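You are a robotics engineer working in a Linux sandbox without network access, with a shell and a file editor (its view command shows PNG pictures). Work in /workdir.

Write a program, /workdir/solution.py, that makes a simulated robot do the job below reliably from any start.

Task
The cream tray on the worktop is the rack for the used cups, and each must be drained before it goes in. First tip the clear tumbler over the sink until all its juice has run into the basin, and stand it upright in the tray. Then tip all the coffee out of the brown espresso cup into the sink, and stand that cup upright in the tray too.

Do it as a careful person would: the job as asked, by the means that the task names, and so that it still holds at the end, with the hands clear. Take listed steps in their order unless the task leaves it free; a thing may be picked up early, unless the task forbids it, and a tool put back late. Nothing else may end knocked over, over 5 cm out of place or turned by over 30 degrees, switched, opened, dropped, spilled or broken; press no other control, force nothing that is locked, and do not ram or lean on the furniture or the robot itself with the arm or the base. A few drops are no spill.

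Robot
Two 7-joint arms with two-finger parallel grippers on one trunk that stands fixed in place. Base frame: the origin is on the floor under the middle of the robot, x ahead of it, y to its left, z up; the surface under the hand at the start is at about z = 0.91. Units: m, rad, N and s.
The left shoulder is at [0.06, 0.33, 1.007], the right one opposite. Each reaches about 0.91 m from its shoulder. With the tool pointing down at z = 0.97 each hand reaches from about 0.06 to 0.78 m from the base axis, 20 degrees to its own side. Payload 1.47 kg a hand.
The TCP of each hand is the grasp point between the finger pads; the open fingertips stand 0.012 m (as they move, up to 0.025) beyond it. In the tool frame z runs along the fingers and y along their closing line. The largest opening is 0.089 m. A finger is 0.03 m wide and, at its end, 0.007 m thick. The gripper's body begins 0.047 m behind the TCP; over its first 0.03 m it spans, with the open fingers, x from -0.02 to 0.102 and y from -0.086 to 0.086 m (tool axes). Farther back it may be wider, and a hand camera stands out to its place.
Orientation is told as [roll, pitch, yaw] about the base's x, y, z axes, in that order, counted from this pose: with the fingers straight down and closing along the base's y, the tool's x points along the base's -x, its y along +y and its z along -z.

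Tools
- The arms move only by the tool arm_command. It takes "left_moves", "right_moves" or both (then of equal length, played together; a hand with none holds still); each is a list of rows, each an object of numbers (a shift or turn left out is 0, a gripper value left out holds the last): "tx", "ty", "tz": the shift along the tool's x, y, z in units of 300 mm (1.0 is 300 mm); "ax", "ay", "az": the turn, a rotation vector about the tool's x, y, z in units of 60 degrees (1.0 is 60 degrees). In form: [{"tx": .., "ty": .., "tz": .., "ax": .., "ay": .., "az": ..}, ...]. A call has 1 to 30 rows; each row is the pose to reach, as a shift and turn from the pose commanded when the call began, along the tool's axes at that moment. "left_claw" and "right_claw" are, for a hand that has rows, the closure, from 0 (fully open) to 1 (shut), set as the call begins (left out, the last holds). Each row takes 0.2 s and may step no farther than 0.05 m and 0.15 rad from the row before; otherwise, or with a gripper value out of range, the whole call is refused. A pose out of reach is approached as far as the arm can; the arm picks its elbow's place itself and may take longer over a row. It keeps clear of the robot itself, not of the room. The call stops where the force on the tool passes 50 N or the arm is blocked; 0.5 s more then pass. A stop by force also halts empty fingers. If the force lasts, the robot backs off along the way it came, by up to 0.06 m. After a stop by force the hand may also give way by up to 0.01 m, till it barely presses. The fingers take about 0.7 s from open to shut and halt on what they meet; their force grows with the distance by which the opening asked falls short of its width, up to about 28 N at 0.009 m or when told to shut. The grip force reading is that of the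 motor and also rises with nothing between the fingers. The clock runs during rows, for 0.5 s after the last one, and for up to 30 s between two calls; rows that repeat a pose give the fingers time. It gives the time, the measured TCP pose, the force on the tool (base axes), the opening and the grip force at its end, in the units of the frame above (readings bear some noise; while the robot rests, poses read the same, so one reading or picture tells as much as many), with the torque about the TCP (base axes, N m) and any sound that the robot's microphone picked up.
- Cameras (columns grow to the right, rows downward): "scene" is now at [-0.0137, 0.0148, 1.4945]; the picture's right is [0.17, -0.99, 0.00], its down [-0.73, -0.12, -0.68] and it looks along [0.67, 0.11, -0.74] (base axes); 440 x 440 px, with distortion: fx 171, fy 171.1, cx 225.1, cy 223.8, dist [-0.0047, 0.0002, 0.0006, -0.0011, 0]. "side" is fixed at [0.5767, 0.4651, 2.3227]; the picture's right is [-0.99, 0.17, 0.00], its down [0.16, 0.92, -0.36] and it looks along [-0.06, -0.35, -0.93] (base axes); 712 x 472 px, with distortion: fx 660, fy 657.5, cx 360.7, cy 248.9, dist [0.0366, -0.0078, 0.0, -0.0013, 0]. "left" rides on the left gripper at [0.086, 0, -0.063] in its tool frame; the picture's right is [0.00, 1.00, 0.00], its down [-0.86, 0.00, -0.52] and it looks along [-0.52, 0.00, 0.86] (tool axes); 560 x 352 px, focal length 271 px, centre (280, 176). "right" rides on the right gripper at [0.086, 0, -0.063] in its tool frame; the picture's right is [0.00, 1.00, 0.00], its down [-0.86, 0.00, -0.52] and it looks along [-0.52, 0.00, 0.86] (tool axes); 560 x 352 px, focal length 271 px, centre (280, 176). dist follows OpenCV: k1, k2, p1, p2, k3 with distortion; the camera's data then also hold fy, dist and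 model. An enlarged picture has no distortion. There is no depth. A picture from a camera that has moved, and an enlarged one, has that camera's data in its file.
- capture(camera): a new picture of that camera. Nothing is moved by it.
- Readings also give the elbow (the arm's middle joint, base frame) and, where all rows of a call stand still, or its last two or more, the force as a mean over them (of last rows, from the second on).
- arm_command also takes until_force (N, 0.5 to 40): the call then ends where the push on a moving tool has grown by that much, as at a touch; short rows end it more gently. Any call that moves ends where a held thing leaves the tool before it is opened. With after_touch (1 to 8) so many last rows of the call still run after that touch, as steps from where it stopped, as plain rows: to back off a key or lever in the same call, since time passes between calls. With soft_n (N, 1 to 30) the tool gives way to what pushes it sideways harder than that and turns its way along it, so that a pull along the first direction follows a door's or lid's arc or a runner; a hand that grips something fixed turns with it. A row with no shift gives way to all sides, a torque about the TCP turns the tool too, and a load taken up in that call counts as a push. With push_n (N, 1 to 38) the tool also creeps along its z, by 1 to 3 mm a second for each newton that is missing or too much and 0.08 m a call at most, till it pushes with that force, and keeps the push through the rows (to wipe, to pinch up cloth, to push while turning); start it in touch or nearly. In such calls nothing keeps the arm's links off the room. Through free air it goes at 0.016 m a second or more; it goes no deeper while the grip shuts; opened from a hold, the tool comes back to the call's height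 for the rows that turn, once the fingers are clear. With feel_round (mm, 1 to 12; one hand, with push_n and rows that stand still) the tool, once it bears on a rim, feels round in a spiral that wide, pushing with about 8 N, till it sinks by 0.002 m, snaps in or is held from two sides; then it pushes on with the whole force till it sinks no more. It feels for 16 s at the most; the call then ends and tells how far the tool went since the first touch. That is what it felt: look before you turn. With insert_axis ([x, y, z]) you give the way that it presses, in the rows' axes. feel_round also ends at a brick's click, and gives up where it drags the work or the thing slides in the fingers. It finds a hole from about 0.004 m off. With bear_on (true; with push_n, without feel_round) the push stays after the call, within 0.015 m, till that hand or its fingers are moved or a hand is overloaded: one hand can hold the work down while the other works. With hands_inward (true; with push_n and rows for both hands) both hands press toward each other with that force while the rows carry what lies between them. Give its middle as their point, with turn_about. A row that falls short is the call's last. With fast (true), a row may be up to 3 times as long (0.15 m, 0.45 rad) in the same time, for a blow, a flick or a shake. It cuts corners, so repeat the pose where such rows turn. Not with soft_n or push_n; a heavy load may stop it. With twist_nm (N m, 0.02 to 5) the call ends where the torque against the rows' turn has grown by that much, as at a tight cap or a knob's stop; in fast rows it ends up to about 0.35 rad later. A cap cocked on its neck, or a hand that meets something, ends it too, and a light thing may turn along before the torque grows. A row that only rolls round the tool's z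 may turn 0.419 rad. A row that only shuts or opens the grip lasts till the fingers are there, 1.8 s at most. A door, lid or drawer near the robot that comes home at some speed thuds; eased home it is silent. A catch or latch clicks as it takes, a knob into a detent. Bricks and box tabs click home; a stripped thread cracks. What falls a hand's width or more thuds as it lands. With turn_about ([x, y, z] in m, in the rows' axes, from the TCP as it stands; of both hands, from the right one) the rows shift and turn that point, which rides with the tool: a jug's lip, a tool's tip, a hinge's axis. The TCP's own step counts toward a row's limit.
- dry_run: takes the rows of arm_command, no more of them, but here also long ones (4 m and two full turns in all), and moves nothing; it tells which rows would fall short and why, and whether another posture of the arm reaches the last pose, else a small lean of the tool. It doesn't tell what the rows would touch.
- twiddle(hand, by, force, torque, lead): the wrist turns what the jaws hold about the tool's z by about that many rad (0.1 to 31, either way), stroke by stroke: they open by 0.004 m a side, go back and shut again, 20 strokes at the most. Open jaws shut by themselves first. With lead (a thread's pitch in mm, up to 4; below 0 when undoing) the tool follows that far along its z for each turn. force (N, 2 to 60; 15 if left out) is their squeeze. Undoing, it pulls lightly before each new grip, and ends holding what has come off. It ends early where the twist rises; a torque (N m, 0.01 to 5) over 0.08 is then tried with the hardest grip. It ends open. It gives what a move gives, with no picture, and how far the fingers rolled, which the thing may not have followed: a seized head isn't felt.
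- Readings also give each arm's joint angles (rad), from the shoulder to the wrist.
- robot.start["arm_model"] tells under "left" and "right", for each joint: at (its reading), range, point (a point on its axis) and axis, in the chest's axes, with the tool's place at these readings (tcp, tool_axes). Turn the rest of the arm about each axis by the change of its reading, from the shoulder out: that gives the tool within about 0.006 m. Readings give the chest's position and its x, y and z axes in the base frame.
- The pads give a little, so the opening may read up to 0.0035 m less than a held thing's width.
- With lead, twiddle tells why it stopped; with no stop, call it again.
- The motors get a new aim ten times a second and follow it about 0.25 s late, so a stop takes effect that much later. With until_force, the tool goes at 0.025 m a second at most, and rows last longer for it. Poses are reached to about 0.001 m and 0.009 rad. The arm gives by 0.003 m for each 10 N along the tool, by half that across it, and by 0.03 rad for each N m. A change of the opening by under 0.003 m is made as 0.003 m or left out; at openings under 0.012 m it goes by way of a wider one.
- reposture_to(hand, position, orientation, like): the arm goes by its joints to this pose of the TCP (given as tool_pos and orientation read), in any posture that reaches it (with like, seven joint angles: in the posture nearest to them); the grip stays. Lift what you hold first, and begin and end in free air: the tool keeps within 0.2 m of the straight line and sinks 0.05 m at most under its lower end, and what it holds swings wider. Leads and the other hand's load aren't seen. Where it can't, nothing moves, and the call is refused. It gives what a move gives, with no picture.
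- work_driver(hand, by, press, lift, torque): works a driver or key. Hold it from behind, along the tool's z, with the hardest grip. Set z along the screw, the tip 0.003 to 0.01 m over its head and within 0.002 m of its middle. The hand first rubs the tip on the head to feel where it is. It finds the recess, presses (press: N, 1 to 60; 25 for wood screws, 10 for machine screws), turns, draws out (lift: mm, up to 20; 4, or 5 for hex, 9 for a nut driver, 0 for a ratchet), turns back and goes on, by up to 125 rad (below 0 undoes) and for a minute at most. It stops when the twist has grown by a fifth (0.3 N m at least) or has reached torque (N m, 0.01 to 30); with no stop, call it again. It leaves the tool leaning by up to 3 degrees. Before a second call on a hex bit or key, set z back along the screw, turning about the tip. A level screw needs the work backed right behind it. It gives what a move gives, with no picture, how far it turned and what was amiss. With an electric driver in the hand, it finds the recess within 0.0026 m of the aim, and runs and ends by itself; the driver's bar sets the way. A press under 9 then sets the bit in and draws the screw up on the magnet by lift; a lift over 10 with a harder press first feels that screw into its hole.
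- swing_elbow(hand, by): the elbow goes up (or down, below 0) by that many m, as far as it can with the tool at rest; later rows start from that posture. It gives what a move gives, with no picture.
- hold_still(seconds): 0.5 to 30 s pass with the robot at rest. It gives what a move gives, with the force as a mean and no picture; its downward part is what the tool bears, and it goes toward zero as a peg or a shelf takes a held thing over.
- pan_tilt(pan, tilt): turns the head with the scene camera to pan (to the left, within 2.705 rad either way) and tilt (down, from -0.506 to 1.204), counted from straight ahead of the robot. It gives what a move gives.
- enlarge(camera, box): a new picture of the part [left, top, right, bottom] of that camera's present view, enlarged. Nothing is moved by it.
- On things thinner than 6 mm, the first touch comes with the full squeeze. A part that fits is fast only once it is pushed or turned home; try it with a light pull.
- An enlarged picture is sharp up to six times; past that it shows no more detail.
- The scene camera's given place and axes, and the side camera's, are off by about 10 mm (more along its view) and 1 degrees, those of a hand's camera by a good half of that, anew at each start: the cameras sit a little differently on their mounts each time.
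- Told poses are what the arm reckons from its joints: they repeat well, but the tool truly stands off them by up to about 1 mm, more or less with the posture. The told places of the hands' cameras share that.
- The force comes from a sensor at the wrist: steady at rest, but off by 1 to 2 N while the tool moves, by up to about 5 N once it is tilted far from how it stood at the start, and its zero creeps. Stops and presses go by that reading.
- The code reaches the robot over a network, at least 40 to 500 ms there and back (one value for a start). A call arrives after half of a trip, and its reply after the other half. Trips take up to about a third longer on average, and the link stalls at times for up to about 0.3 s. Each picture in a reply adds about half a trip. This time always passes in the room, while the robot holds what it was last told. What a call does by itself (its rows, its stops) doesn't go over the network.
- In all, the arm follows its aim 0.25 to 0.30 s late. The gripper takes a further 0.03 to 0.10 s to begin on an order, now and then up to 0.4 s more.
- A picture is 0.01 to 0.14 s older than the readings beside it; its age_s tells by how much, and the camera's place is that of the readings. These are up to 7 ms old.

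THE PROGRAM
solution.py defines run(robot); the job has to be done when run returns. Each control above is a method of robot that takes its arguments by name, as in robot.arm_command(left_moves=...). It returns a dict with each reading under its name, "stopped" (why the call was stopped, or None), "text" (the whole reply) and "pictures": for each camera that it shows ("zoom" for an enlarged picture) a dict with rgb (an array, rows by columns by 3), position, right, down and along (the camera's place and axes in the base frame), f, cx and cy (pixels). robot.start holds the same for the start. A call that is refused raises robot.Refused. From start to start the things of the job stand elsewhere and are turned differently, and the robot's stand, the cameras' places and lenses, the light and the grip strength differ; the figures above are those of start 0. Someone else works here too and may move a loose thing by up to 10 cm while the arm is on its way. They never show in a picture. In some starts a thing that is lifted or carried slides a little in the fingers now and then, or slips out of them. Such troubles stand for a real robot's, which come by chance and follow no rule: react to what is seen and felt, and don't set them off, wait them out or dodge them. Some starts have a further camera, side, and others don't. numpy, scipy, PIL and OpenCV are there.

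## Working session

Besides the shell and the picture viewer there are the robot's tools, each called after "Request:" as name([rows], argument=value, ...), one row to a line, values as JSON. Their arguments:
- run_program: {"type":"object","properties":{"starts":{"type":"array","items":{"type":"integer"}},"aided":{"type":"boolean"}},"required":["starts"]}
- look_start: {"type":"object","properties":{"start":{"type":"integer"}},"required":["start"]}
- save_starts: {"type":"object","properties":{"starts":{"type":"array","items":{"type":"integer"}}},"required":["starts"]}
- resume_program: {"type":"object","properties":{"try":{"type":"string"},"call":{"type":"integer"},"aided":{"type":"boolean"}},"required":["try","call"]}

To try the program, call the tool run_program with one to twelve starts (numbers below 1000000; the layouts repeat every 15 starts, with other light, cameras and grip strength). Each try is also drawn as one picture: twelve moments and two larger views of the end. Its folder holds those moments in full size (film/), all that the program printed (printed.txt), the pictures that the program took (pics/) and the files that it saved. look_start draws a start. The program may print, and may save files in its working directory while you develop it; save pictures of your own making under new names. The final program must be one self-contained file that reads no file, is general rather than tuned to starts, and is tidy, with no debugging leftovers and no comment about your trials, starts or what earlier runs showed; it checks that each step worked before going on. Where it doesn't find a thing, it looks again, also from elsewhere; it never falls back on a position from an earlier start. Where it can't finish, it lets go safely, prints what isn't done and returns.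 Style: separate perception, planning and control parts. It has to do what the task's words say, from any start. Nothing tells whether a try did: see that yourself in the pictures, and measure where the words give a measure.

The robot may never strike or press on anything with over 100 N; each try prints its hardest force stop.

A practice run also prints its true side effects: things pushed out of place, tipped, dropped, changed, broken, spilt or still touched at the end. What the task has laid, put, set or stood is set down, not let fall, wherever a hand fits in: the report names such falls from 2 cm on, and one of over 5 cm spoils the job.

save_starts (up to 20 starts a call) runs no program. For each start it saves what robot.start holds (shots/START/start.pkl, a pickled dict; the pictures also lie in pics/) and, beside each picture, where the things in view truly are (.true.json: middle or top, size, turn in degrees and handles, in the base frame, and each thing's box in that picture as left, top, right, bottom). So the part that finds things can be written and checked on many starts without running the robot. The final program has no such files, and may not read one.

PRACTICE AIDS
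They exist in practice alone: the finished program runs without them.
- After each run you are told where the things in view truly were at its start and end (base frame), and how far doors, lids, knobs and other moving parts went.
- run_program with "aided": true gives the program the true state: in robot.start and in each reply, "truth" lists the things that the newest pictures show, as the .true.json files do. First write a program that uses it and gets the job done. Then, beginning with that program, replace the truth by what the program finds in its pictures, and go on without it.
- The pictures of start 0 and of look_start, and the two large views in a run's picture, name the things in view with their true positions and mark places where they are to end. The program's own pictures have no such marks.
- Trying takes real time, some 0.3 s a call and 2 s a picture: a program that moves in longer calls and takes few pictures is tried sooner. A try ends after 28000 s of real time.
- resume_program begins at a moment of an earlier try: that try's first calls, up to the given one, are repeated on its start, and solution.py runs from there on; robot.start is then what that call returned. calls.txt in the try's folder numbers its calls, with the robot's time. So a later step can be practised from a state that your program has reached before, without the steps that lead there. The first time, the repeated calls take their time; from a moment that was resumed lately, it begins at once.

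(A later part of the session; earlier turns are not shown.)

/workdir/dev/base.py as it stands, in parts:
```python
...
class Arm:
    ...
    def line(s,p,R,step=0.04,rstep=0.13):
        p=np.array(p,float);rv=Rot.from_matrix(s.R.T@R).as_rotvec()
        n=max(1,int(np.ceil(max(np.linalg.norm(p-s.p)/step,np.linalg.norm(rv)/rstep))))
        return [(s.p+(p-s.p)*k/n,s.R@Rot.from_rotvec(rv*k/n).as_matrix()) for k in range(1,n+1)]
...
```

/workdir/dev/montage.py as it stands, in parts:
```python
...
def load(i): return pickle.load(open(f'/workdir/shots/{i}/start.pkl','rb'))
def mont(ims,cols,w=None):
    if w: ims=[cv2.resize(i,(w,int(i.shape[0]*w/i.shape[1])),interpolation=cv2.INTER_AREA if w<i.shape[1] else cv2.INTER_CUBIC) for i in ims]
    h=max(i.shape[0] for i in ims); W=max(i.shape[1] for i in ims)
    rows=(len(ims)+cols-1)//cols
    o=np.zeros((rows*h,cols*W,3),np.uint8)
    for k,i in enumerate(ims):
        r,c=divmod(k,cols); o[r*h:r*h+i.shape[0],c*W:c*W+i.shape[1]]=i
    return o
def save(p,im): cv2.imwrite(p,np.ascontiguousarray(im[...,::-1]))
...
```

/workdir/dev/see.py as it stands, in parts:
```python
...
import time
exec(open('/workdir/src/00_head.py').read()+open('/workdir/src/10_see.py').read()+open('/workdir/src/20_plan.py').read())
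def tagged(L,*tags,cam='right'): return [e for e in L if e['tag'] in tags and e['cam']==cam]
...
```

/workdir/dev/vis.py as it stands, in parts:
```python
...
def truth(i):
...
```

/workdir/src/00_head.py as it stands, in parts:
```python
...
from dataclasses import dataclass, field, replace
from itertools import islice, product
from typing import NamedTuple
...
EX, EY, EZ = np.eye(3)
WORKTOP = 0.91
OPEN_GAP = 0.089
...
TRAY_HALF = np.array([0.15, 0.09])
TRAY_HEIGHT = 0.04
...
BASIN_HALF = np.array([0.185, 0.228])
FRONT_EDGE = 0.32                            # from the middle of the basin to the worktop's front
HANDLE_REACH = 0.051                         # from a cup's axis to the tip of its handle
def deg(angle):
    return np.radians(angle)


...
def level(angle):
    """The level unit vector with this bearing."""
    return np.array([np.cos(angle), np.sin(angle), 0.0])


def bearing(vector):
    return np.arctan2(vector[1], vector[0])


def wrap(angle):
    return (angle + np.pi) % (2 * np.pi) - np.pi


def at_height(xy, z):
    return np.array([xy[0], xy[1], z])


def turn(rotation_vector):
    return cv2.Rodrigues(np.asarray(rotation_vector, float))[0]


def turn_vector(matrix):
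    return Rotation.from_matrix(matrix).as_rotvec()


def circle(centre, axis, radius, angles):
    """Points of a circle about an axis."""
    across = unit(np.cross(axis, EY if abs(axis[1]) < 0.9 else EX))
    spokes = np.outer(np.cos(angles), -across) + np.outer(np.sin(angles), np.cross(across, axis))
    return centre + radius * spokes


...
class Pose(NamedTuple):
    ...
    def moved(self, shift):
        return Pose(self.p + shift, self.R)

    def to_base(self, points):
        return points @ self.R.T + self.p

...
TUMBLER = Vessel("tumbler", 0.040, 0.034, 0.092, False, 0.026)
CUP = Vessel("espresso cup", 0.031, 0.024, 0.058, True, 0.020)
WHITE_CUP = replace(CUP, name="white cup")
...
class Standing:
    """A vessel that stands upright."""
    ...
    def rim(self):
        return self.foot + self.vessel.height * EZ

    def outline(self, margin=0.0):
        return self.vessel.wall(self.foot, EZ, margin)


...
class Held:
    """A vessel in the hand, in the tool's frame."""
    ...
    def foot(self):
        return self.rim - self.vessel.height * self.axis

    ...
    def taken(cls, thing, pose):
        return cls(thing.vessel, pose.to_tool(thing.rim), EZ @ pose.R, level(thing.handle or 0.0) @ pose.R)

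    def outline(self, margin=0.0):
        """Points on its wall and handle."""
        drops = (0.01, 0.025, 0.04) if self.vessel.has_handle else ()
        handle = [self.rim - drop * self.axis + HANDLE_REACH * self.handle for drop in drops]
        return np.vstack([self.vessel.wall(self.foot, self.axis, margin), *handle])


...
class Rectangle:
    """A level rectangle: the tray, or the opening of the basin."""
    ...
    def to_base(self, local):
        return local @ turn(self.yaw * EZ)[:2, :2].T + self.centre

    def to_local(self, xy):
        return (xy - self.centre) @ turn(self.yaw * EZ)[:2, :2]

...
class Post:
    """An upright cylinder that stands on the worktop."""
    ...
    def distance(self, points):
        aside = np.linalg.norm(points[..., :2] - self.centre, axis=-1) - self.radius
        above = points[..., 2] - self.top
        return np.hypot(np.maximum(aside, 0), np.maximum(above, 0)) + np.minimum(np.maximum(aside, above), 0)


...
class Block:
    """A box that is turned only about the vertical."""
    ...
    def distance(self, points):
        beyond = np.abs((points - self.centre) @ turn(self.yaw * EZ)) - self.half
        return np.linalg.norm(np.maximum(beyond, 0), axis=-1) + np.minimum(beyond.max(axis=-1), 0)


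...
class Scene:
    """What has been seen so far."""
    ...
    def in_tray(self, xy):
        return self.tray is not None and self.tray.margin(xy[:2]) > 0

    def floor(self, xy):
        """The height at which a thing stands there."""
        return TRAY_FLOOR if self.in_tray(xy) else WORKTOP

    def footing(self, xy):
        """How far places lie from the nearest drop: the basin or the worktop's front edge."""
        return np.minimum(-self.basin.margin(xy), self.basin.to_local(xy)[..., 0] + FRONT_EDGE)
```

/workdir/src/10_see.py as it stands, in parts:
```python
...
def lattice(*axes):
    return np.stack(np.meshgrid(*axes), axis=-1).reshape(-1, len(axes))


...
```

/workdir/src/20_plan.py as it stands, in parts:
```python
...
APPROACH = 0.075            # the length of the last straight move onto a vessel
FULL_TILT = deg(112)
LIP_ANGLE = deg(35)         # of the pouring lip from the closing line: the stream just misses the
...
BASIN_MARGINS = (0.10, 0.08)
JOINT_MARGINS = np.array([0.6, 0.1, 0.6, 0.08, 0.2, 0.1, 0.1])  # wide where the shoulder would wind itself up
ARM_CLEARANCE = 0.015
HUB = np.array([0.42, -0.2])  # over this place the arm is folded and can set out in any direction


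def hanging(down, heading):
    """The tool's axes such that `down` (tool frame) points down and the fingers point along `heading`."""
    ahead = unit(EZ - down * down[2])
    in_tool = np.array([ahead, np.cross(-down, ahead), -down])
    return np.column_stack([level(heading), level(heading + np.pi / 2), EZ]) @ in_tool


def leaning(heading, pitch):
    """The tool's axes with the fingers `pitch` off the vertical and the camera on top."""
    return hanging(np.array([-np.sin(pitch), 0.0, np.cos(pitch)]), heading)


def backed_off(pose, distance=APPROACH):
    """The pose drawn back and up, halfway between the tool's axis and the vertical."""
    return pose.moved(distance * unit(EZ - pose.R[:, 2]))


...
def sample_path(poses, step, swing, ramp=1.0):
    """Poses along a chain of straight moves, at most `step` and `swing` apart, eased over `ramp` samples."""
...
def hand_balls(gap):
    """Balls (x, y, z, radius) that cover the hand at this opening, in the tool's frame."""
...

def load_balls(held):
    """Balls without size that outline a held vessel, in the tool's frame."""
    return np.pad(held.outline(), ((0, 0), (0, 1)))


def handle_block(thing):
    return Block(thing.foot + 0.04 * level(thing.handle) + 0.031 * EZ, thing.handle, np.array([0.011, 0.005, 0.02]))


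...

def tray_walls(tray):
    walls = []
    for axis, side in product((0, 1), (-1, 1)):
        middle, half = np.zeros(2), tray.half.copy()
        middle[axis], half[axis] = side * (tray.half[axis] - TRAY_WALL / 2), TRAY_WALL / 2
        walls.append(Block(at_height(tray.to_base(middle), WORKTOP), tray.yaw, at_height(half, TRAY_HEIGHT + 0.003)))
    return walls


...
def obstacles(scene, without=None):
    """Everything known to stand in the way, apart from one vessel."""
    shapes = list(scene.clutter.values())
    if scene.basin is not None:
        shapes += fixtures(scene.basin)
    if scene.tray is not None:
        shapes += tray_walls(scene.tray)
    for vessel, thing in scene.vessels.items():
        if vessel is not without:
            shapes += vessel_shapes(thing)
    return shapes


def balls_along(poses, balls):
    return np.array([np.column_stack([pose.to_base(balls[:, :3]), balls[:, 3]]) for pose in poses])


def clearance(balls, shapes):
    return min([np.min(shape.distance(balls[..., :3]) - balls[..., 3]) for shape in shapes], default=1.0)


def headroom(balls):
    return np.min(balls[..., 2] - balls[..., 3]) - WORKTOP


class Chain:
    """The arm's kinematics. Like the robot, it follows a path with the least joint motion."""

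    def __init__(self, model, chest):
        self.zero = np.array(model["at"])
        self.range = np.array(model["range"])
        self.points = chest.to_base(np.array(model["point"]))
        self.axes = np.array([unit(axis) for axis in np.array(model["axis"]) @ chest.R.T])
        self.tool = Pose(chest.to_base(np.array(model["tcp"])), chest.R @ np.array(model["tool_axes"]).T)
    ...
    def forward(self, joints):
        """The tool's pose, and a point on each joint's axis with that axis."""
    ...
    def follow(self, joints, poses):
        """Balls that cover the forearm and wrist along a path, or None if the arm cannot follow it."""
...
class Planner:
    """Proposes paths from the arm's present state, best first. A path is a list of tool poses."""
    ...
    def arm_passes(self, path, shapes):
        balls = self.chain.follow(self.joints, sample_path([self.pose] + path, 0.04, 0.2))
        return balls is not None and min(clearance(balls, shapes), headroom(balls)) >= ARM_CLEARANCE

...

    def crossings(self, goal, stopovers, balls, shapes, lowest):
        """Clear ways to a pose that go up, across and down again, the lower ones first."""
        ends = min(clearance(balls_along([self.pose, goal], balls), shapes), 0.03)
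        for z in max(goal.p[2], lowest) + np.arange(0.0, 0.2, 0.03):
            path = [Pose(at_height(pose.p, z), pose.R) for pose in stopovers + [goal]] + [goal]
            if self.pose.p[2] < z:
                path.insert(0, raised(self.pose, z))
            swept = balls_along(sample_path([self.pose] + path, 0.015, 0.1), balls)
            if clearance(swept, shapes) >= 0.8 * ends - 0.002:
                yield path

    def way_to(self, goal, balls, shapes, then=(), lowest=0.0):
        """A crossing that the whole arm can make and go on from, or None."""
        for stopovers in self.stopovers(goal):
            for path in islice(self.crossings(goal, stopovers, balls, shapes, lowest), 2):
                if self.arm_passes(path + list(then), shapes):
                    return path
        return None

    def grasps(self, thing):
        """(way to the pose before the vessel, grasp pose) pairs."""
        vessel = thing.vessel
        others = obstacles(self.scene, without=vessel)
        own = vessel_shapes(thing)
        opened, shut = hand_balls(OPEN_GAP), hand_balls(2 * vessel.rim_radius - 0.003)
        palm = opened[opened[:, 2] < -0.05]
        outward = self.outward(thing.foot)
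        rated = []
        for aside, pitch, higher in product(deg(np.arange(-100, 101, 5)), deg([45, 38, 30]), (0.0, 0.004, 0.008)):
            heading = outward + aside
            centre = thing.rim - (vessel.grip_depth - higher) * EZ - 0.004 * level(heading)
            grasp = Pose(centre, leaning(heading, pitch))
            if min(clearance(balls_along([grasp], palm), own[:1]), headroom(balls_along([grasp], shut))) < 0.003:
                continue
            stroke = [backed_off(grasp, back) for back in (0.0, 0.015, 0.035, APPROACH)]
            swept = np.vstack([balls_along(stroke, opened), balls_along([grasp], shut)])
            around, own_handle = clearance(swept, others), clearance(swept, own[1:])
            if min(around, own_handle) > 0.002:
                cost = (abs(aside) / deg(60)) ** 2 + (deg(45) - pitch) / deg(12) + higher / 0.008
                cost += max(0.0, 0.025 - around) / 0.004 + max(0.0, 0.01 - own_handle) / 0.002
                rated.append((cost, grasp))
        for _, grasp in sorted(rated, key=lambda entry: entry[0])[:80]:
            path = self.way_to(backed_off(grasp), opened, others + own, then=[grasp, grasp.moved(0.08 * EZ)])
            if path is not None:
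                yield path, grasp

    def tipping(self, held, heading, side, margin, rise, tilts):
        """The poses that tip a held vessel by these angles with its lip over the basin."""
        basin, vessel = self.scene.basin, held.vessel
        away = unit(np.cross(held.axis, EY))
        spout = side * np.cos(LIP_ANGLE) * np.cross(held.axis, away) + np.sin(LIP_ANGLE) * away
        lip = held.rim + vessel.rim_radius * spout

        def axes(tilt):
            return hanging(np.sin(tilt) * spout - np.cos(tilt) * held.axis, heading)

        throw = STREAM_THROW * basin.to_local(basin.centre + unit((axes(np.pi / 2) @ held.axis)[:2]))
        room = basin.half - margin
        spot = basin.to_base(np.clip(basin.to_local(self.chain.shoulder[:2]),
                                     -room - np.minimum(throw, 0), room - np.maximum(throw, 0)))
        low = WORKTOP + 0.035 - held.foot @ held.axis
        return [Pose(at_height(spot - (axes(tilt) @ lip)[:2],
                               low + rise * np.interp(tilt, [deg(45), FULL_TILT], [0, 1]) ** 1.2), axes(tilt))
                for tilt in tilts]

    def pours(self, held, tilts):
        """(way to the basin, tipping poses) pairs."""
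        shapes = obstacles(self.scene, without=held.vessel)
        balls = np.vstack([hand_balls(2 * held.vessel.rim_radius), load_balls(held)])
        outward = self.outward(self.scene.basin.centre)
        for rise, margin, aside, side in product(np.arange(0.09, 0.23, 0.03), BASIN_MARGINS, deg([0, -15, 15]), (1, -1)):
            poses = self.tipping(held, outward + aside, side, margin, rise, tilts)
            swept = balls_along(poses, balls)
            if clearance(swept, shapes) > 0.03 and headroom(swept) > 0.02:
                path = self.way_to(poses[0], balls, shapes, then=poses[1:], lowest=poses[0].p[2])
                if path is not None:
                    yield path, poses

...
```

```bash
cd /workdir && python - <<'EOF'
s=open('src/00_head.py').read()
s=s.replace("from itertools import","from heapq import heapify, heappop, heappush\nfrom itertools import")
open('src/00_head.py','w').write(s)

s=open('src/20_plan.py').read()
s=s.replace("ARM_CLEARANCE = 0.015\n","""ARM_CLEARANCE = 0.015
CARRY_LIFT = 0.015          # a vessel is carried this low, so that it stays on its foot should it slip
CARRY_MARGIN = 0.012        # and this far from what it passes
CARRY_SLOPE = 1.5
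""")
a=s.index("def handle_block");b=s.index("def tray_walls")
s=s[:a]+'''def loaded_balls(held):
    """Balls that cover the hand and outline the vessel that it holds, in the tool's frame."""
    return np.vstack([hand_balls(2 * held.vessel.rim_radius), np.pad(held.outline(), ((0, 0), (0, 1)))])


def body_post(thing):
    return Post(thing.foot[:2], thing.vessel.rim_radius, thing.rim[2] - WORKTOP)


def handle_blocks(thing):
    if thing.handle is None:
        return []
    return [Block(thing.foot + 0.04 * level(thing.handle) + 0.031 * EZ, thing.handle, np.array([0.011, 0.005, 0.02]))]


def vessel_shapes(thing):
    if thing.vessel.has_handle and thing.handle is None:
        return [replace(body_post(thing), radius=HANDLE_REACH)]
    return [body_post(thing)] + handle_blocks(thing)


'''+s[b:]
a=s.index("def load_balls");b=s.index("def loaded_balls")
s=s[:a]+s[b:]
s=s.replace("shapes = list(scene.clutter.values())","shapes = list(scene.clutter)")
s=s.replace('''class Chain:''','''def lifts_needed(swept, shapes, margins):
    """How far each of many sets of balls must rise to pass over the shapes that it comes near."""
    grounded, radii = swept[..., :3] * [1, 1, 0] + WORKTOP * EZ, swept[..., 3]
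    lifts = np.zeros(len(swept))
    for shape in shapes:
        near = shape.distance(grounded) - radii < np.reshape(margins, (-1, 1))
        lifts = np.maximum(lifts, np.max(near * (shape.top + CARRY_MARGIN - swept[..., 2] + radii), axis=1))
    return lifts


def cheapest_route(places, costs, reach, start, goal):
    """The cheapest chain of places, in steps within reach, given the cost per length at each."""
    tree = cKDTree(places)
    a, b = tree.query_pairs(reach, output_type="ndarray").T
    weights = np.linalg.norm(places[a] - places[b], axis=1) * (costs[a] + costs[b])
    first, last = tree.query([start, goal])[1]
    _, onward = dijkstra(coo_matrix((weights, (a, b)), shape=(len(places),) * 2), directed=False,
                         indices=last, return_predecessors=True)
    route = [first]
    while route[-1] != last:
        route.append(onward[route[-1]])
    return places[route]


def cheapest_first(options, penalty):
    """The options of (cost, option) pairs, by cost plus penalty. A penalty of None rules one out."""
    queue = [(cost, index, False) for index, (cost, _) in enumerate(options)]
    heapify(queue)
    while queue:
        cost, index, rated = heappop(queue)
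        if rated:
            yield options[index][1]
        elif (extra := penalty(options[index][1])) is not None:
            heappush(queue, (cost + extra, index, True))


def crowding(room, least, wanted=0.025):
    """The penalty for having only so much room."""
    return max(0.0, wanted - room) / 0.004 if room > least else None


class Chain:''')
a=s.index("    def grasps(self");b=s.index("    def tipping(self")
s=s[:a]+'''    def low_crossing(self, held, goal, shapes, delay):
        """A way to a pose that keeps the held vessel just over the worktop and goes round things where it can.

        The hand turns about the vertical as it goes; the greater `delay`, the later.
        """
        start, cell = self.pose, 0.015
        low = WORKTOP + CARRY_LIFT - held.foot @ held.axis
        balls = balls_along([Pose(low * EZ, start.R)], loaded_balls(held))[0]
        twist = wrap(bearing(goal.R[:, 2]) - bearing(start.R[:, 2]))

        def sweep(places):
            done, left = (np.linalg.norm(places - end.p[:2], axis=1) for end in (start, goal))
            angles = twist * (done / (done + left + 1e-6)) ** delay
            spun = np.outer(np.exp(1j * angles), balls[:, 0] + 1j * balls[:, 1]) + (places @ [1, 1j])[:, None]
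            return angles, np.dstack([spun.real, spun.imag, np.tile(balls[:, 2:], (len(places), 1, 1))])

        ends = np.array([start.p[:2], goal.p[:2]])
        xs, ys = map(np.arange, ends.min(axis=0) - 0.16, ends.max(axis=0) + 0.16, (cell, cell))
        places = lattice(xs, ys)
        falls = np.minimum(CARRY_LIFT + lifts_needed(sweep(places)[1], shapes, CARRY_MARGIN + 0.006), 0.2)
        falls = np.maximum(falls, 0.08 * (self.scene.footing(places) < 0.015))
        costs = ndimage.gaussian_filter((1 + (falls / 0.02) ** 2).reshape(len(ys), len(xs)), 0.7).ravel()
        route = cheapest_route(places, costs, 2.3 * cell, *ends)

        corners = [Pose(at_height(place, low), start.R) for place in [ends[0], *route[1:-1], ends[1]]]
        route = np.array([pose.p[:2] for pose in sample_path(corners, 0.008, 1.0)])
        route = np.vstack([ends[0], ndimage.gaussian_filter1d(route, 1.5, axis=0, mode="nearest")[:-1], ends[1]])
        along = np.r_[0, np.cumsum(np.linalg.norm(np.diff(route, axis=0), axis=1))]
        angles, swept = sweep(route)
        margins = np.minimum(0.4 * np.minimum(along, along[-1] - along), CARRY_MARGIN)
        heights = low + ndimage.maximum_filter1d(lifts_needed(swept, shapes, margins), 3)
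        heights[[0, -1]] = np.maximum(heights[[0, -1]], [start.p[2], goal.p[2]])
        heights = np.max(heights - CARRY_SLOPE * np.abs(along - along[:, None]), axis=1)
        return [Pose(at_height(place, z), turn(angle * EZ) @ start.R)
                for place, z, angle in zip(route, heights, angles)] + [goal]

    def carry_to(self, held, goal, shapes, then):
        """A way for a held vessel that the whole arm can make and go on from, a low one if possible; or None."""
        balls = loaded_balls(held)
        for delay in (1.0, 0.4, 2.5):
            path = self.low_crossing(held, goal, shapes, delay)
            if clearance(balls_along(path, balls), shapes) > 0 and self.arm_passes(path + then, shapes):
                return path
        return self.way_to(goal, balls, shapes, then)

    def grasps(self, thing):
        """(way to the pose before the vessel, grasp pose) pairs."""
        vessel = thing.vessel
        others = obstacles(self.scene, without=vessel)
        opened, shut = hand_balls(OPEN_GAP), hand_balls(2 * vessel.rim_radius - 0.003)
        palm = opened[opened[:, 2] < -0.05]

        def penalty(grasp):
            if min(clearance(balls_along([grasp], palm), [body_post(thing)]), headroom(balls_along([grasp], shut))) < 0.003:
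                return None
            stroke = [backed_off(grasp, back) for back in (0.0, 0.015, 0.035, APPROACH)]
            swept = np.vstack([balls_along(stroke, opened), balls_along([grasp], shut)])
            parts = [crowding(clearance(swept, others), 0.002), crowding(2 * clearance(swept, handle_blocks(thing)), 0.004)]
            return None if None in parts else sum(parts)

        options = []
        for aside, pitch, higher in product(deg(np.arange(-100, 101, 5)), deg([45, 38, 30]), (0.0, 0.004, 0.008)):
            heading = self.outward(thing.foot) + aside
            centre = thing.rim - (vessel.grip_depth - higher) * EZ - 0.004 * level(heading)
            cost = (abs(aside) / deg(60)) ** 2 + (deg(45) - pitch) / deg(12) + higher / 0.008
            options.append((cost, Pose(centre, leaning(heading, pitch))))
        for grasp in islice(cheapest_first(options, penalty), 80):
            path = self.way_to(backed_off(grasp), opened, others + vessel_shapes(thing), [grasp, grasp.moved(0.08 * EZ)])
            if path is not None:
                yield path, grasp

'''+s[b:]
a=s.index("    def pours(self")
s=s[:a]+'''    def pours(self, held):
        """(way to the basin, tipping poses) pairs."""
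        shapes, balls = obstacles(self.scene), loaded_balls(held)
        outward = self.outward(self.scene.basin.centre)
        for rise, margin, aside, side in product(np.arange(0.09, 0.23, 0.03), BASIN_MARGINS, deg([0, -15, 15]), (1, -1)):
            poses = self.tipping(held, outward + aside, side, margin, rise)
            swept = balls_along(poses, balls)
            if clearance(swept, shapes) > 0.03 and headroom(swept) > 0.02:
                path = self.carry_to(held, poses[0], shapes, poses[1:])
                if path is not None:
                    yield path, poses

    def room_to_let_go(self, held, pose, rise):
        """The room that the hand has to come down by `rise` to a pose, open and draw back."""
        opening = balls_along([backed_off(pose, back) for back in (0.0, 0.025, 0.05, APPROACH)], hand_balls(OPEN_GAP))
        lowering = balls_along([pose.moved(part * rise * EZ) for part in (0.0, 0.5, 1.0)], loaded_balls(held))
        return clearance(np.vstack([opening.reshape(-1, 4), lowering.reshape(-1, 4)]), obstacles(self.scene))

    def set_downs(self, held, spots, rise):
        """(way to the pose `rise` above, set-down pose) pairs for (cost, place, heading) spots."""
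        options = []
        for cost, place, heading in spots:
            R = hanging(-held.axis, heading)
            options.append((cost, Pose(at_height(place, self.scene.floor(place)) - R @ held.foot, R)))
        for pose in islice(cheapest_first(options, lambda at: crowding(self.room_to_let_go(held, at, rise), 0.004)), 30):
            path = self.carry_to(held, pose.moved(rise * EZ), obstacles(self.scene), [pose, backed_off(pose)])
            if path is not None:
                yield path, pose

    def placings(self, held):
        """Set-downs in the tray. Its far half is filled first."""
        tray = self.scene.tray
        racked = [thing for thing in self.scene.vessels.values() if self.scene.in_tray(thing.foot)]
        far = np.sign(tray.to_local(tray.centre + level(self.outward(tray.centre))[:2])[0]) or 1.0
        wanted = -np.sign(tray.to_local(racked[0].foot[:2])[0]) if racked else far
        spots = []
        for along, across, aside in product(np.arange(-0.09, 0.091, 0.015), (0.0, -0.02, 0.02), deg(np.arange(-60, 61, 10))):
            if racked or abs(along) > 0.04:
                place = tray.to_base(np.array([along, across]))
                cost = (abs(aside) / deg(45)) ** 2 + abs(along - 0.06 * wanted) / 0.04 + abs(across) / 0.03
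                spots.append((cost, place, self.outward(place) + aside))
        return self.set_downs(held, spots, TRAY_HEIGHT + 0.008)

    def rests(self, held):
        """Set-downs on the bare worktop, the nearest first."""
        here, steps = self.pose.to_base(held.foot)[:2], np.arange(-0.24, 0.241, 0.02)
        heading = bearing(self.pose.R[:, 2])
        spots = [(np.linalg.norm(place - here) / 0.01, place, heading) for place in here + lattice(steps, steps)
                 if self.scene.footing(place) > held.vessel.foot_radius and not self.scene.in_tray(place)]
        return self.set_downs(held, spots, CARRY_LIFT)

'''
s=s.replace("def tipping(self, held, heading, side, margin, rise, tilts):","def tipping(self, held, heading, side, margin, rise):")
s=s.replace('"""The poses that tip a held vessel by these angles with its lip over the basin."""','"""The poses that tip a held vessel, step by step, with its lip over the basin."""')
s=s.replace("for tilt in tilts]","for tilt in np.linspace(0, FULL_TILT, 21)]")
s=s.replace("FULL_TILT = deg(112)","FULL_TILT = deg(116)")
s=s.replace("def way_to(self, goal, balls, shapes, then=(), lowest=0.0):","def way_to(self, goal, balls, shapes, then=()):").replace("self.crossings(goal, stopovers, balls, shapes, lowest)","self.crossings(goal, stopovers, balls, shapes)").replace("def crossings(self, goal, stopovers, balls, shapes, lowest):","def crossings(self, goal, stopovers, balls, shapes):").replace("for z in max(goal.p[2], lowest) + np.arange","for z in goal.p[2] + np.arange")
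open('src/20_plan.py','w').write(s)
EOF
cat > dev/plantest.py <<'EOF'
import sys;sys.path.insert(0,'/workdir/dev')
from vis import load,truth
import time
exec(open('/workdir/src/00_head.py').read()+open('/workdir/src/10_see.py').read()+open('/workdir/src/20_plan.py').read())
def scene_of(T):
    sk=np.array(T['sink bowl']['centre'][:2]);y=deg(T['cup']['yaw'])
    s=Scene(Rectangle(sk,0.,BASIN_HALF),Rectangle(np.array(T['bread tray']['centre'][:2]),deg(T['bread tray']['yaw']),TRAY_HALF))
    s.vessels[TUMBLER]=Standing(TUMBLER,at_height(T['tumbler']['centre'],WORKTOP))
    s.vessels[CUP]=Standing(CUP,at_height(T['cup']['centre'],WORKTOP)-0.01*level(y),y)
    s.clutter=[Post(sk+[0.037,-0.83],0.098,0.25),Post(sk+[0.207,-0.35],0.05,0.18),Post(sk+[0.245,-0.9],0.05,0.18)]
    if 'white' in T: s.vessels[WHITE_CUP]=Standing(WHITE_CUP,at_height(np.array(T['white']['centre'][:2])-[0,.01],WORKTOP))
    return s
def advance(ch,q,pose,path):
    for g in sample_path([pose]+path,0.03,0.15):
        for _ in range(5):
            P,pts,ax=ch.forward(q);e=np.r_[g.p-P.p,turn_vector(g.R@P.R.T)]
            J=np.vstack([np.cross(ax,P.p-pts).T,ax.T]);q=q+J.T@np.linalg.solve(J@J.T+1e-4*np.eye(6),e)
    return q,path[-1]
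def hp(P): return 'h%4.0f p%3.0f'%(np.degrees(bearing(P.R[:,2])),np.degrees(np.arccos(-P.R[2,2])))
def px(p): return (int((0.55-p[1])*400),int((1.0-p[0])*400))
def canvas(sc):
    im=np.full((320,500,3),230,np.uint8)
    for r,c in((sc.basin,(120,120,120)),(sc.tray,(180,150,60))):
        cv2.polylines(im,[np.array([px(p) for p in r.to_base(np.array([[1,1],[1,-1],[-1,-1],[-1,1]])*r.half)])],True,c,2)
    e=sc.basin.centre[0]-FRONT_EDGE;cv2.line(im,px((e,1)),px((e,-1)),(0,0,0))
    for p in sc.clutter: cv2.circle(im,px(p.centre),int(p.radius*400),(0,140,0),1)
    for v,t in sc.vessels.items():
        cv2.circle(im,px(t.foot),int(v.rim_radius*400),{TUMBLER:(255,140,0),CUP:(120,50,0)}.get(v,(255,255,255)),-1)
        if t.handle is not None: cv2.line(im,px(t.foot),px(t.foot+0.05*level(t.handle)),(120,50,0),3)
    return im
def trace(im,path,held):
    for a,b in zip(path,path[1:]):
        h=b.to_base(held.foot)[2]-WORKTOP
        cv2.line(im,px(a.p),px(b.p),(0,0,255) if h<0.02 else (200,0,200) if h<0.06 else (255,0,0),2 if held.vessel is TUMBLER else 1)
def sim(i,sc,im=None):
    s=load(i);ch=Chain(s['arm_model']['right'],Pose(np.array(s['chest position']),np.array(s['chest axes']).T))
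    q=ch.zero;pose=ch.forward(q)[0]
    mid=Pose(np.array([.31,-.22,1.26]),pose.R@turn(EZ*np.pi/2))
    q,pose=advance(ch,q,pose,[mid,Pose(np.array([.31,-.22,1.26]),leaning(0,deg(35))),Pose(np.array([.5,-.22,1.21]),leaning(0,deg(46)))])
    out=f'{i}'
    for v in (TUMBLER,CUP):
        t0=time.time()
        r=next(Planner(ch,sc,pose,q).grasps(sc.vessels[v]),None);t1=time.time()
        if r is None: return out+' NOGRASP '+v.name
        path,g=r;q,pose=advance(ch,q,pose,path+[g]);out+=f' | {hp(g)} d{(sc.vessels[v].rim[2]-g.p[2])*1e3:.0f}'
        held=Held.taken(sc.vessels.pop(v),g);q,pose=advance(ch,q,pose,[g.moved(.015*EZ)]);t2=time.time()
        r=next(Planner(ch,sc,pose,q).pours(held),None);t3=time.time()
        if r is None: return out+' NOPOUR '+v.name
        path,ps=r;out+=f' pour {max(p.to_base(held.foot)[2] for p in path)-WORKTOP:.3f}/{len(path):2d} z{ps[-1].p[2]:.2f}'
        if im is not None: trace(im,[pose]+path,held)
        q,pose=advance(ch,q,pose,path+ps+ps[::-1]);t4=time.time()
        r=next(Planner(ch,sc,pose,q).placings(held),None);t5=time.time()
        if r is None: return out+' NOPLACE '+v.name
        if next(Planner(ch,sc,pose,q).rests(held),None) is None: out+=' NOREST'
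        path,p=r
        if im is not None: trace(im,[pose]+path,held)
        q,pose=advance(ch,q,pose,path+[p,backed_off(p)])
        sc.vessels[v]=Standing(v,p.to_base(held.foot),bearing(p.R@held.handle) if v is CUP else None)
        out+=f' put {max(p.to_base(held.foot)[2] for p in path)-WORKTOP:.3f}/{len(path):2d} {np.round(sc.tray.to_local(sc.vessels[v].foot[:2])*1e3).astype(int)} {t1-t0:.1f},{t3-t2:.1f},{t5-t4:.1f}s'
    return out
if __name__=='__main__':
    from montage import *
    ims=[]
    for i in range(15):
        sc=scene_of(truth(i));im=canvas(sc);print(sim(i,sc,im),flush=True);ims.append(lab(im,i))
    save('/workdir/view/plans.png',mont(ims,4))
EOF
cd dev && python plantest.py
```

```text
0 | h  -0 p 45 d26 pour 0.035/54 z1.10 put 0.055/60 [60  0] 0.4,0.2,0.2s | h   8 p 45 d16 pour 0.035/35 z1.08 put 0.055/49 [-75   0] 0.0,0.2,0.2s
1 | h  15 p 45 d26 pour 0.035/62 z1.10 NOPLACE tumbler
2 | h  16 p 45 d26 pour 0.055/58 z1.10 put 0.055/27 [-60   0] 0.0,0.2,0.1s | h  40 p 45 d16 pour 0.065/ 5 z1.08 put 0.055/60 [60 20] 0.0,0.4,0.2s
3 | h   7 p 45 d26 pour 0.055/64 z1.10 put 0.055/37 [60  0] 0.3,0.2,0.1s | h  49 p 45 d16 pour 0.035/46 z1.08 put 0.055/52 [-75   0] 0.0,0.1,0.2s
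4 | h  36 p 45 d26 pour 0.035/44 z1.10 put 0.055/47 [60  0] 0.0,0.1,0.1s | h -33 p 45 d20 pour 0.035/23 z1.07 put 0.055/79 [-60  20] 0.1,0.8,0.2s
5 | h -19 p 45 d22 pour 0.035/87 z1.11 put 0.055/67 [60  0] 0.0,0.2,0.2s | h  38 p 45 d20 pour 0.065/ 4 z1.07 put 0.055/54 [-75   0] 0.0,0.4,0.2s
6 | h  -1 p 45 d26 pour 0.055/70 z1.10 put 0.055/56 [60  0] 0.0,0.2,0.2s | h  88 p 45 d16 pour 0.035/34 z1.08 put 0.055/47 [-75   0] 0.1,0.1,0.2s
7 | h  17 p 45 d26 pour 0.055/54 z1.10 put 0.055/25 [-60   0] 0.0,0.2,0.1s | h  77 p 45 d16 pour 0.055/43 z1.08 put 0.055/60 [60  0] 0.0,0.1,0.2s
8 | h  19 p 45 d26 pour 0.055/65 z1.10 put 0.055/55 [60  0] 0.0,0.5,0.2s | h  73 p 45 d20 pour 0.035/46 z1.07 put 0.055/48 [-75   0] 0.0,0.4,0.2s
9 | h  23 p 45 d26 pour 0.035/65 z1.10 put 0.055/42 [60  0] 0.0,0.3,0.1s | h  33 p 45 d20 pour 0.035/35 z1.07 put 0.055/75 [-60  20] 0.0,0.1,0.2s
10 | h  39 p 45 d26 pour 0.065/ 3 z1.10 put 0.055/65 [-60   0] 0.0,0.4,0.2s | h  19 p 45 d20 pour 0.035/ 5 z1.07 put 0.055/55 [75  0] 0.0,0.4,0.2s
11 | h  20 p 45 d26 pour 0.095/ 3 z1.10 put 0.055/57 [60  0] 0.0,0.5,0.2s | h  25 p 45 d20 pour 0.065/ 3 z1.07 put 0.055/56 [-75   0] 0.0,0.4,0.2s
12 | h  38 p 45 d26 pour 0.065/ 3 z1.10 put 0.055/70 [-60   0] 0.0,0.5,0.2s | h -30 p 45 d20 pour 0.035/23 z1.07 put 0.055/64 [75  0] 0.1,0.1,0.3s
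13 | h  26 p 45 d26 pour 0.035/88 z1.10 put 0.055/73 [-60   0] 0.0,0.5,0.2s | h  38 p 45 d16 pour 0.036/40 z1.08 put 0.055/56 [60  0] 0.0,0.2,0.2s
14 | h  21 p 45 d26 pour 0.035/ 3 z1.10 put 0.055/71 [-60   0] 0.0,0.4,0.2s | h  38 p 45 d16 pour 0.035/36 z1.08 put 0.055/58 [75  0] 0.0,0.3,0.2s
```

View /workdir/view/plans.png

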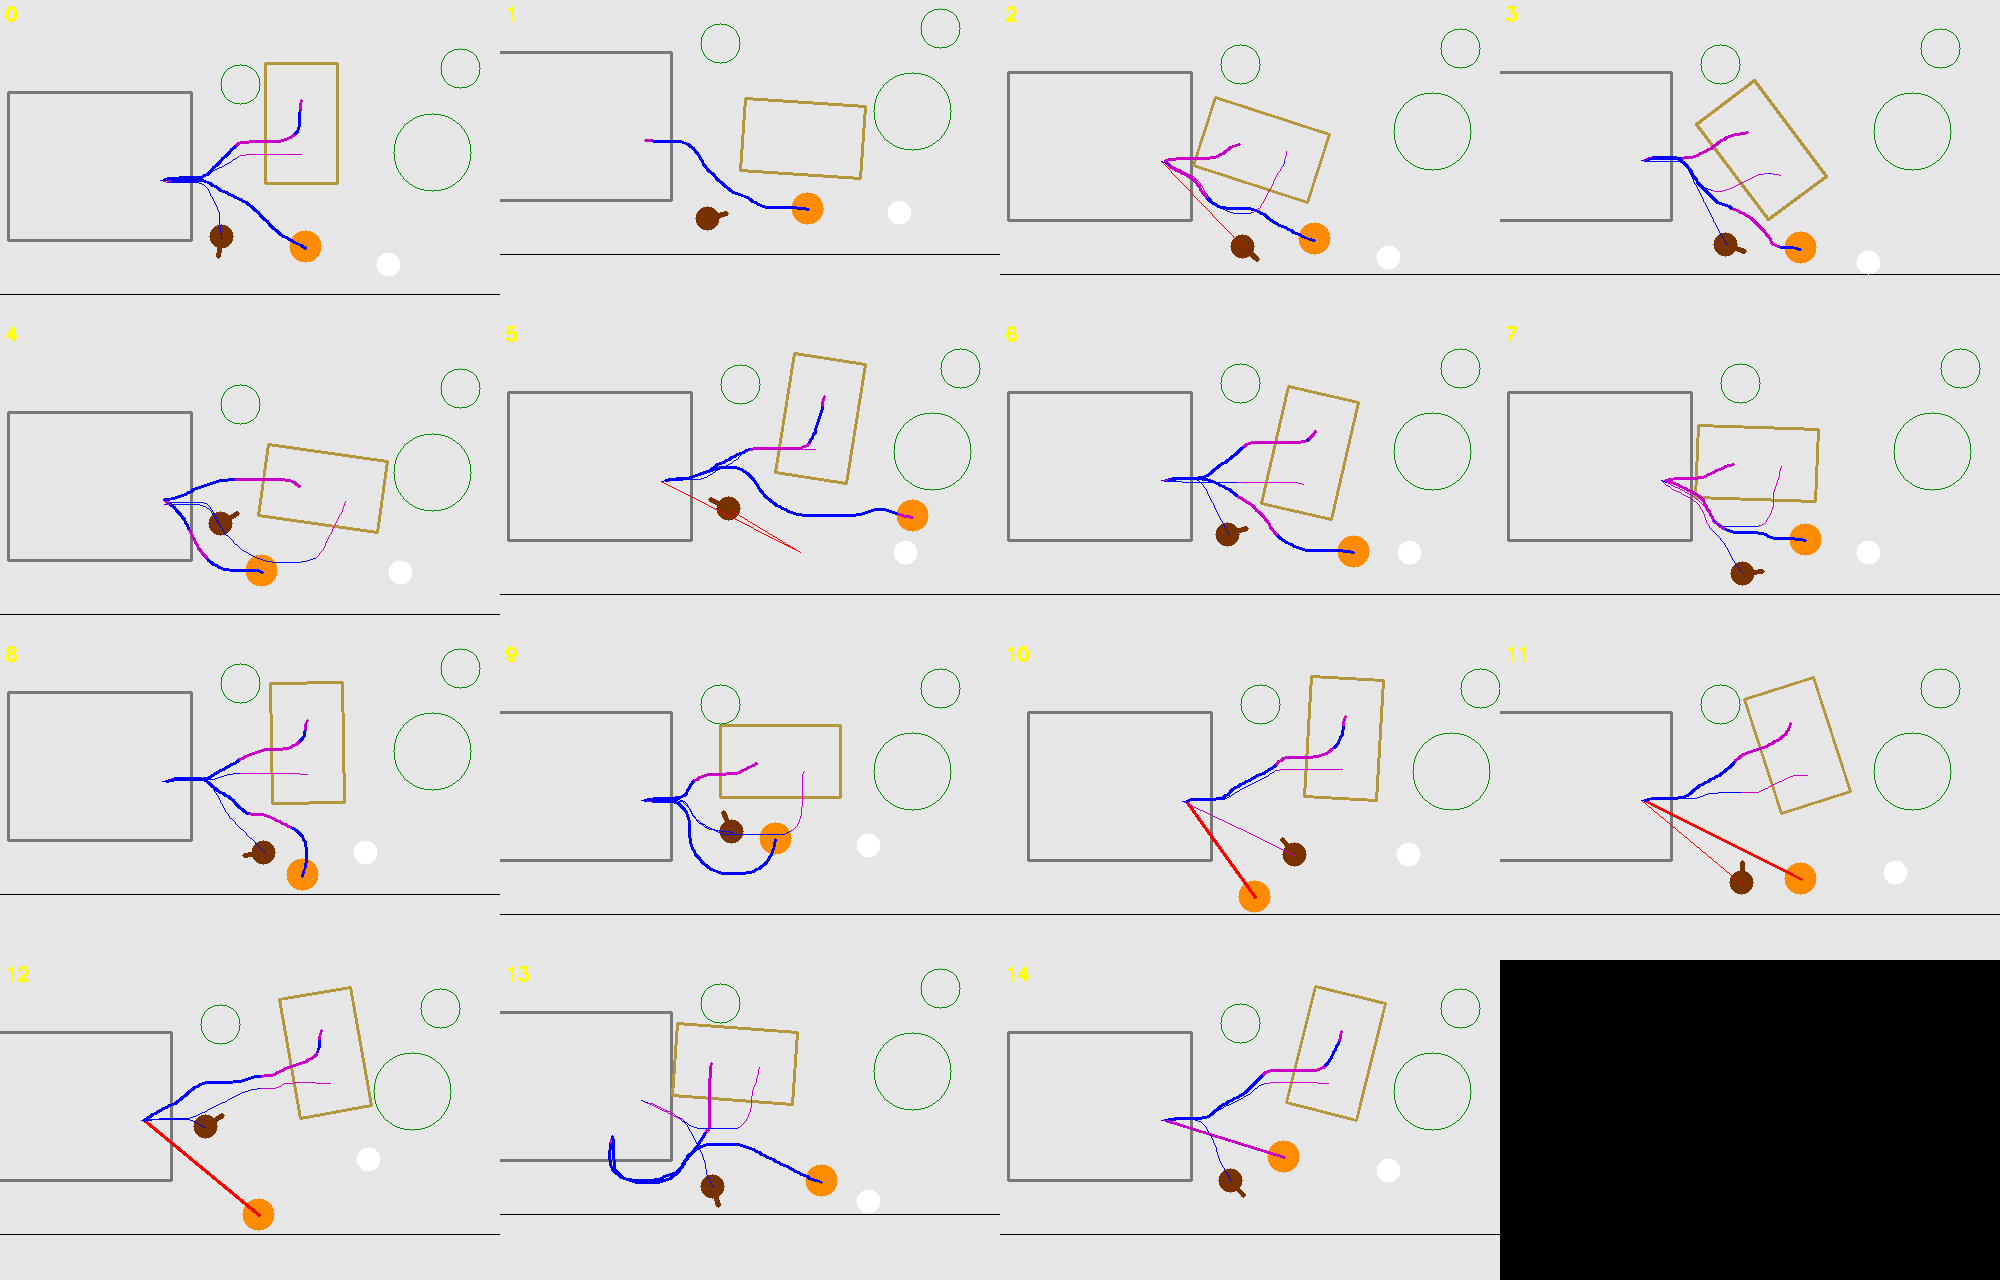

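```bash
cd /workdir/dev && cat > t5.py <<'EOF'
from plantest import *
np.set_printoptions(precision=2,suppress=True,linewidth=150)
orig=Planner.carry_to
def dbg(self,held,goal,shapes,then):
    path=self.low_crossing(held,goal,shapes,1.0)
    ok=self.arm_passes(path+then,shapes)
    if not ok and dbg.n<2:
        dbg.n+=1
        q=self.joints;pose=self.pose;Q=[q]
        for g in sample_path([pose]+path+then,0.04,0.2):
            q,pose=advance(self.chain,q,pose,[g]);Q.append(q)
        Q=np.array(Q);b=self.chain.follow(self.joints,sample_path([self.pose]+path+then,0.04,0.2))
        print('  ',held.vessel.name,len(then),'clear %.3f'%clearance(balls_along(path,loaded_balls(held)),shapes),None if b is None else (round(clearance(b,shapes),3),round(headroom(b),3)),'\n     q0',Q[0],'\n    min',Q.min(0),'\n    max',Q.max(0))
    return orig(self,held,goal,shapes,then)
Planner.carry_to=dbg
print(load(0)['arm_model']['right']['range'])
for i in(1,2,5,10,11,12,14):
    dbg.n=0;print(sim(i,scene_of(truth(i))))
EOF
python t5.py
```

```text
[[-3.05433, 3.05433], [-2.02458, 2.05949], [-3.05433, 3.05433], [-0.05236, 3.15905], [-3.05433, 3.05433], [-1.65806, 3.10669], [-3.05433, 3.05433]]
   tumbler 2 clear 0.012 None 
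     q0 [  1.08  20.09   1.81  11.98  -7.97 -11.59  -6.67] 
    min [  1.08  19.82   1.52  11.18  -8.09 -11.71  -6.83] 
    max [  1.32  20.09   1.82  11.98  -7.96 -11.57  -6.67]
   tumbler 2 clear 0.012 None 
     q0 [  1.08  20.09   1.81  11.98  -7.97 -11.59  -6.67] 
    min [  1.08  19.92   1.47  11.19  -8.17 -11.73  -6.68] 
    max [  1.37  20.1    1.81  11.98  -7.96 -11.58  -6.52]
1 | h  15 p 45 d26 pour 0.035/62 z1.10 NOPLACE tumbler
   espresso cup 20 clear 0.012 None 
     q0 [ 0.82 -0.49 -0.31  2.85 -0.84 -0.01  0.63] 
    min [ 0.82 -0.72 -2.69  1.46 -3.06 -0.08 -1.18] 
    max [ 3.39 -0.1  -0.31  2.85 -0.06  0.57  0.63]
   espresso cup 2 clear 0.012 None 
     q0 [ 0.23  0.49  0.52  1.77 -0.43  0.18  0.16] 
    min [-1.86  0.14  0.52  1.77 -0.43 -0.11 -0.26] 
    max [0.23 0.49 2.52 2.51 0.06 0.18 0.16]
2 | h  16 p 45 d26 pour 0.055/58 z1.10 put 0.055/27 [-60   0] 0.0,0.4,0.2s | h  40 p 45 d16 pour 0.065/ 5 z1.08 put 0.055/60 [60 20] 0.0,0.6,0.3s
   espresso cup 20 clear 0.081 None 
     q0 [ 1.24  0.02 -0.54  2.35  1.02 -0.02 -0.99] 
    min [-0.01  0.02 -0.61  1.47  0.12 -0.8  -3.2 ] 
    max [ 1.24  0.91  1.13  2.35  1.15  0.57 -0.87]
5 | h -19 p 45 d22 pour 0.035/87 z1.11 put 0.055/67 [60  0] 0.0,0.4,0.4s | h  38 p 45 d20 pour 0.065/ 4 z1.07 put 0.055/54 [-75   0] 0.0,0.5,0.3s
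   tumbler 20 clear 0.054 None 
     q0 [ 0.67 -0.78  0.03  2.98  0.07  0.15 -0.05] 
    min [ 0.67 -0.78 -1.19  1.55  0.07 -0.   -4.94] 
    max [ 1.74  0.63  0.03  2.98  2.82  0.72 -0.05]
   espresso cup 20 clear 0.085 None 
     q0 [ 0.51 -0.46 -0.38  2.81 -1.05 -0.01  0.81] 
    min [ 0.51 -0.65 -3.92  1.66 -1.08 -0.96 -1.69] 
    max [ 4.35 -0.08 -0.35  2.81 -0.02  0.45  0.82]
10 | h  39 p 45 d26 pour 0.065/ 3 z1.10 put 0.055/65 [-60   0] 0.0,0.6,0.4s | h  19 p 45 d20 pour 0.035/ 5 z1.07 put 0.055/55 [75  0] 0.0,0.6,0.3s
   tumbler 20 clear 0.026 None 
     q0 [ 0.41 -0.89 -0.12  3.03 -0.24  0.22  0.16] 
    min [ 0.31 -0.89 -0.62  1.17 -0.24 -0.66 -2.84] 
    max [1.25 0.76 0.73 3.03 0.85 0.69 0.16]
   espresso cup 20 clear 0.098 None 
     q0 [ 0.31 -0.49  0.34  2.82 -0.66  0.02  0.9 ] 
    min [-0.09 -0.49  0.34  1.22 -2.99 -0.07 -1.16] 
    max [ 0.31  0.94  1.14  2.82 -0.66  0.73  0.9 ]
11 | h  20 p 45 d26 pour 0.095/ 3 z1.10 put 0.055/57 [60  0] 0.0,0.8,0.3s | h  25 p 45 d20 pour 0.065/ 3 z1.07 put 0.055/56 [-75   0] 0.0,0.6,0.3s
   tumbler 20 clear 0.027 None 
     q0 [ 0.7  -0.79 -0.09  2.99 -0.2   0.16  0.14] 
    min [ 0.7  -0.83 -4.01  1.17 -1.06 -0.78 -1.44] 
    max [ 4.4  -0.29 -0.09  2.99  0.15  0.68  0.14]
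12 | h  38 p 45 d26 pour 0.065/ 3 z1.10 put 0.055/70 [-60   0] 0.0,0.7,0.4s | h -30 p 45 d20 pour 0.035/23 z1.07 put 0.055/64 [75  0] 0.1,0.1,0.4s
   tumbler 20 clear 0.036 (np.float64(0.002), np.float64(0.059)) 
     q0 [ 0.4  -0.34 -0.06  2.7  -0.12 -0.    0.09] 
    min [ 0.37 -0.34 -0.3   1.42 -0.12 -0.73 -2.47] 
    max [0.89 0.58 0.45 2.7  0.6  0.56 0.09]
   espresso cup 20 clear 0.110 None 
     q0 [ 0.66 -0.23  0.02  2.69  0.08 -0.1  -0.06] 
    min [ 0.66 -0.23 -1.15  1.43  0.08 -0.1  -4.91] 
    max [ 1.89  0.74  0.02  2.69  2.86  0.71 -0.06]
14 | h  21 p 45 d26 pour 0.035/ 3 z1.10 put 0.055/71 [-60   0] 0.0,0.5,0.4s | h  38 p 45 d16 pour 0.035/36 z1.08 put 0.055/58 [75  0] 0.0,0.4,0.3s
```

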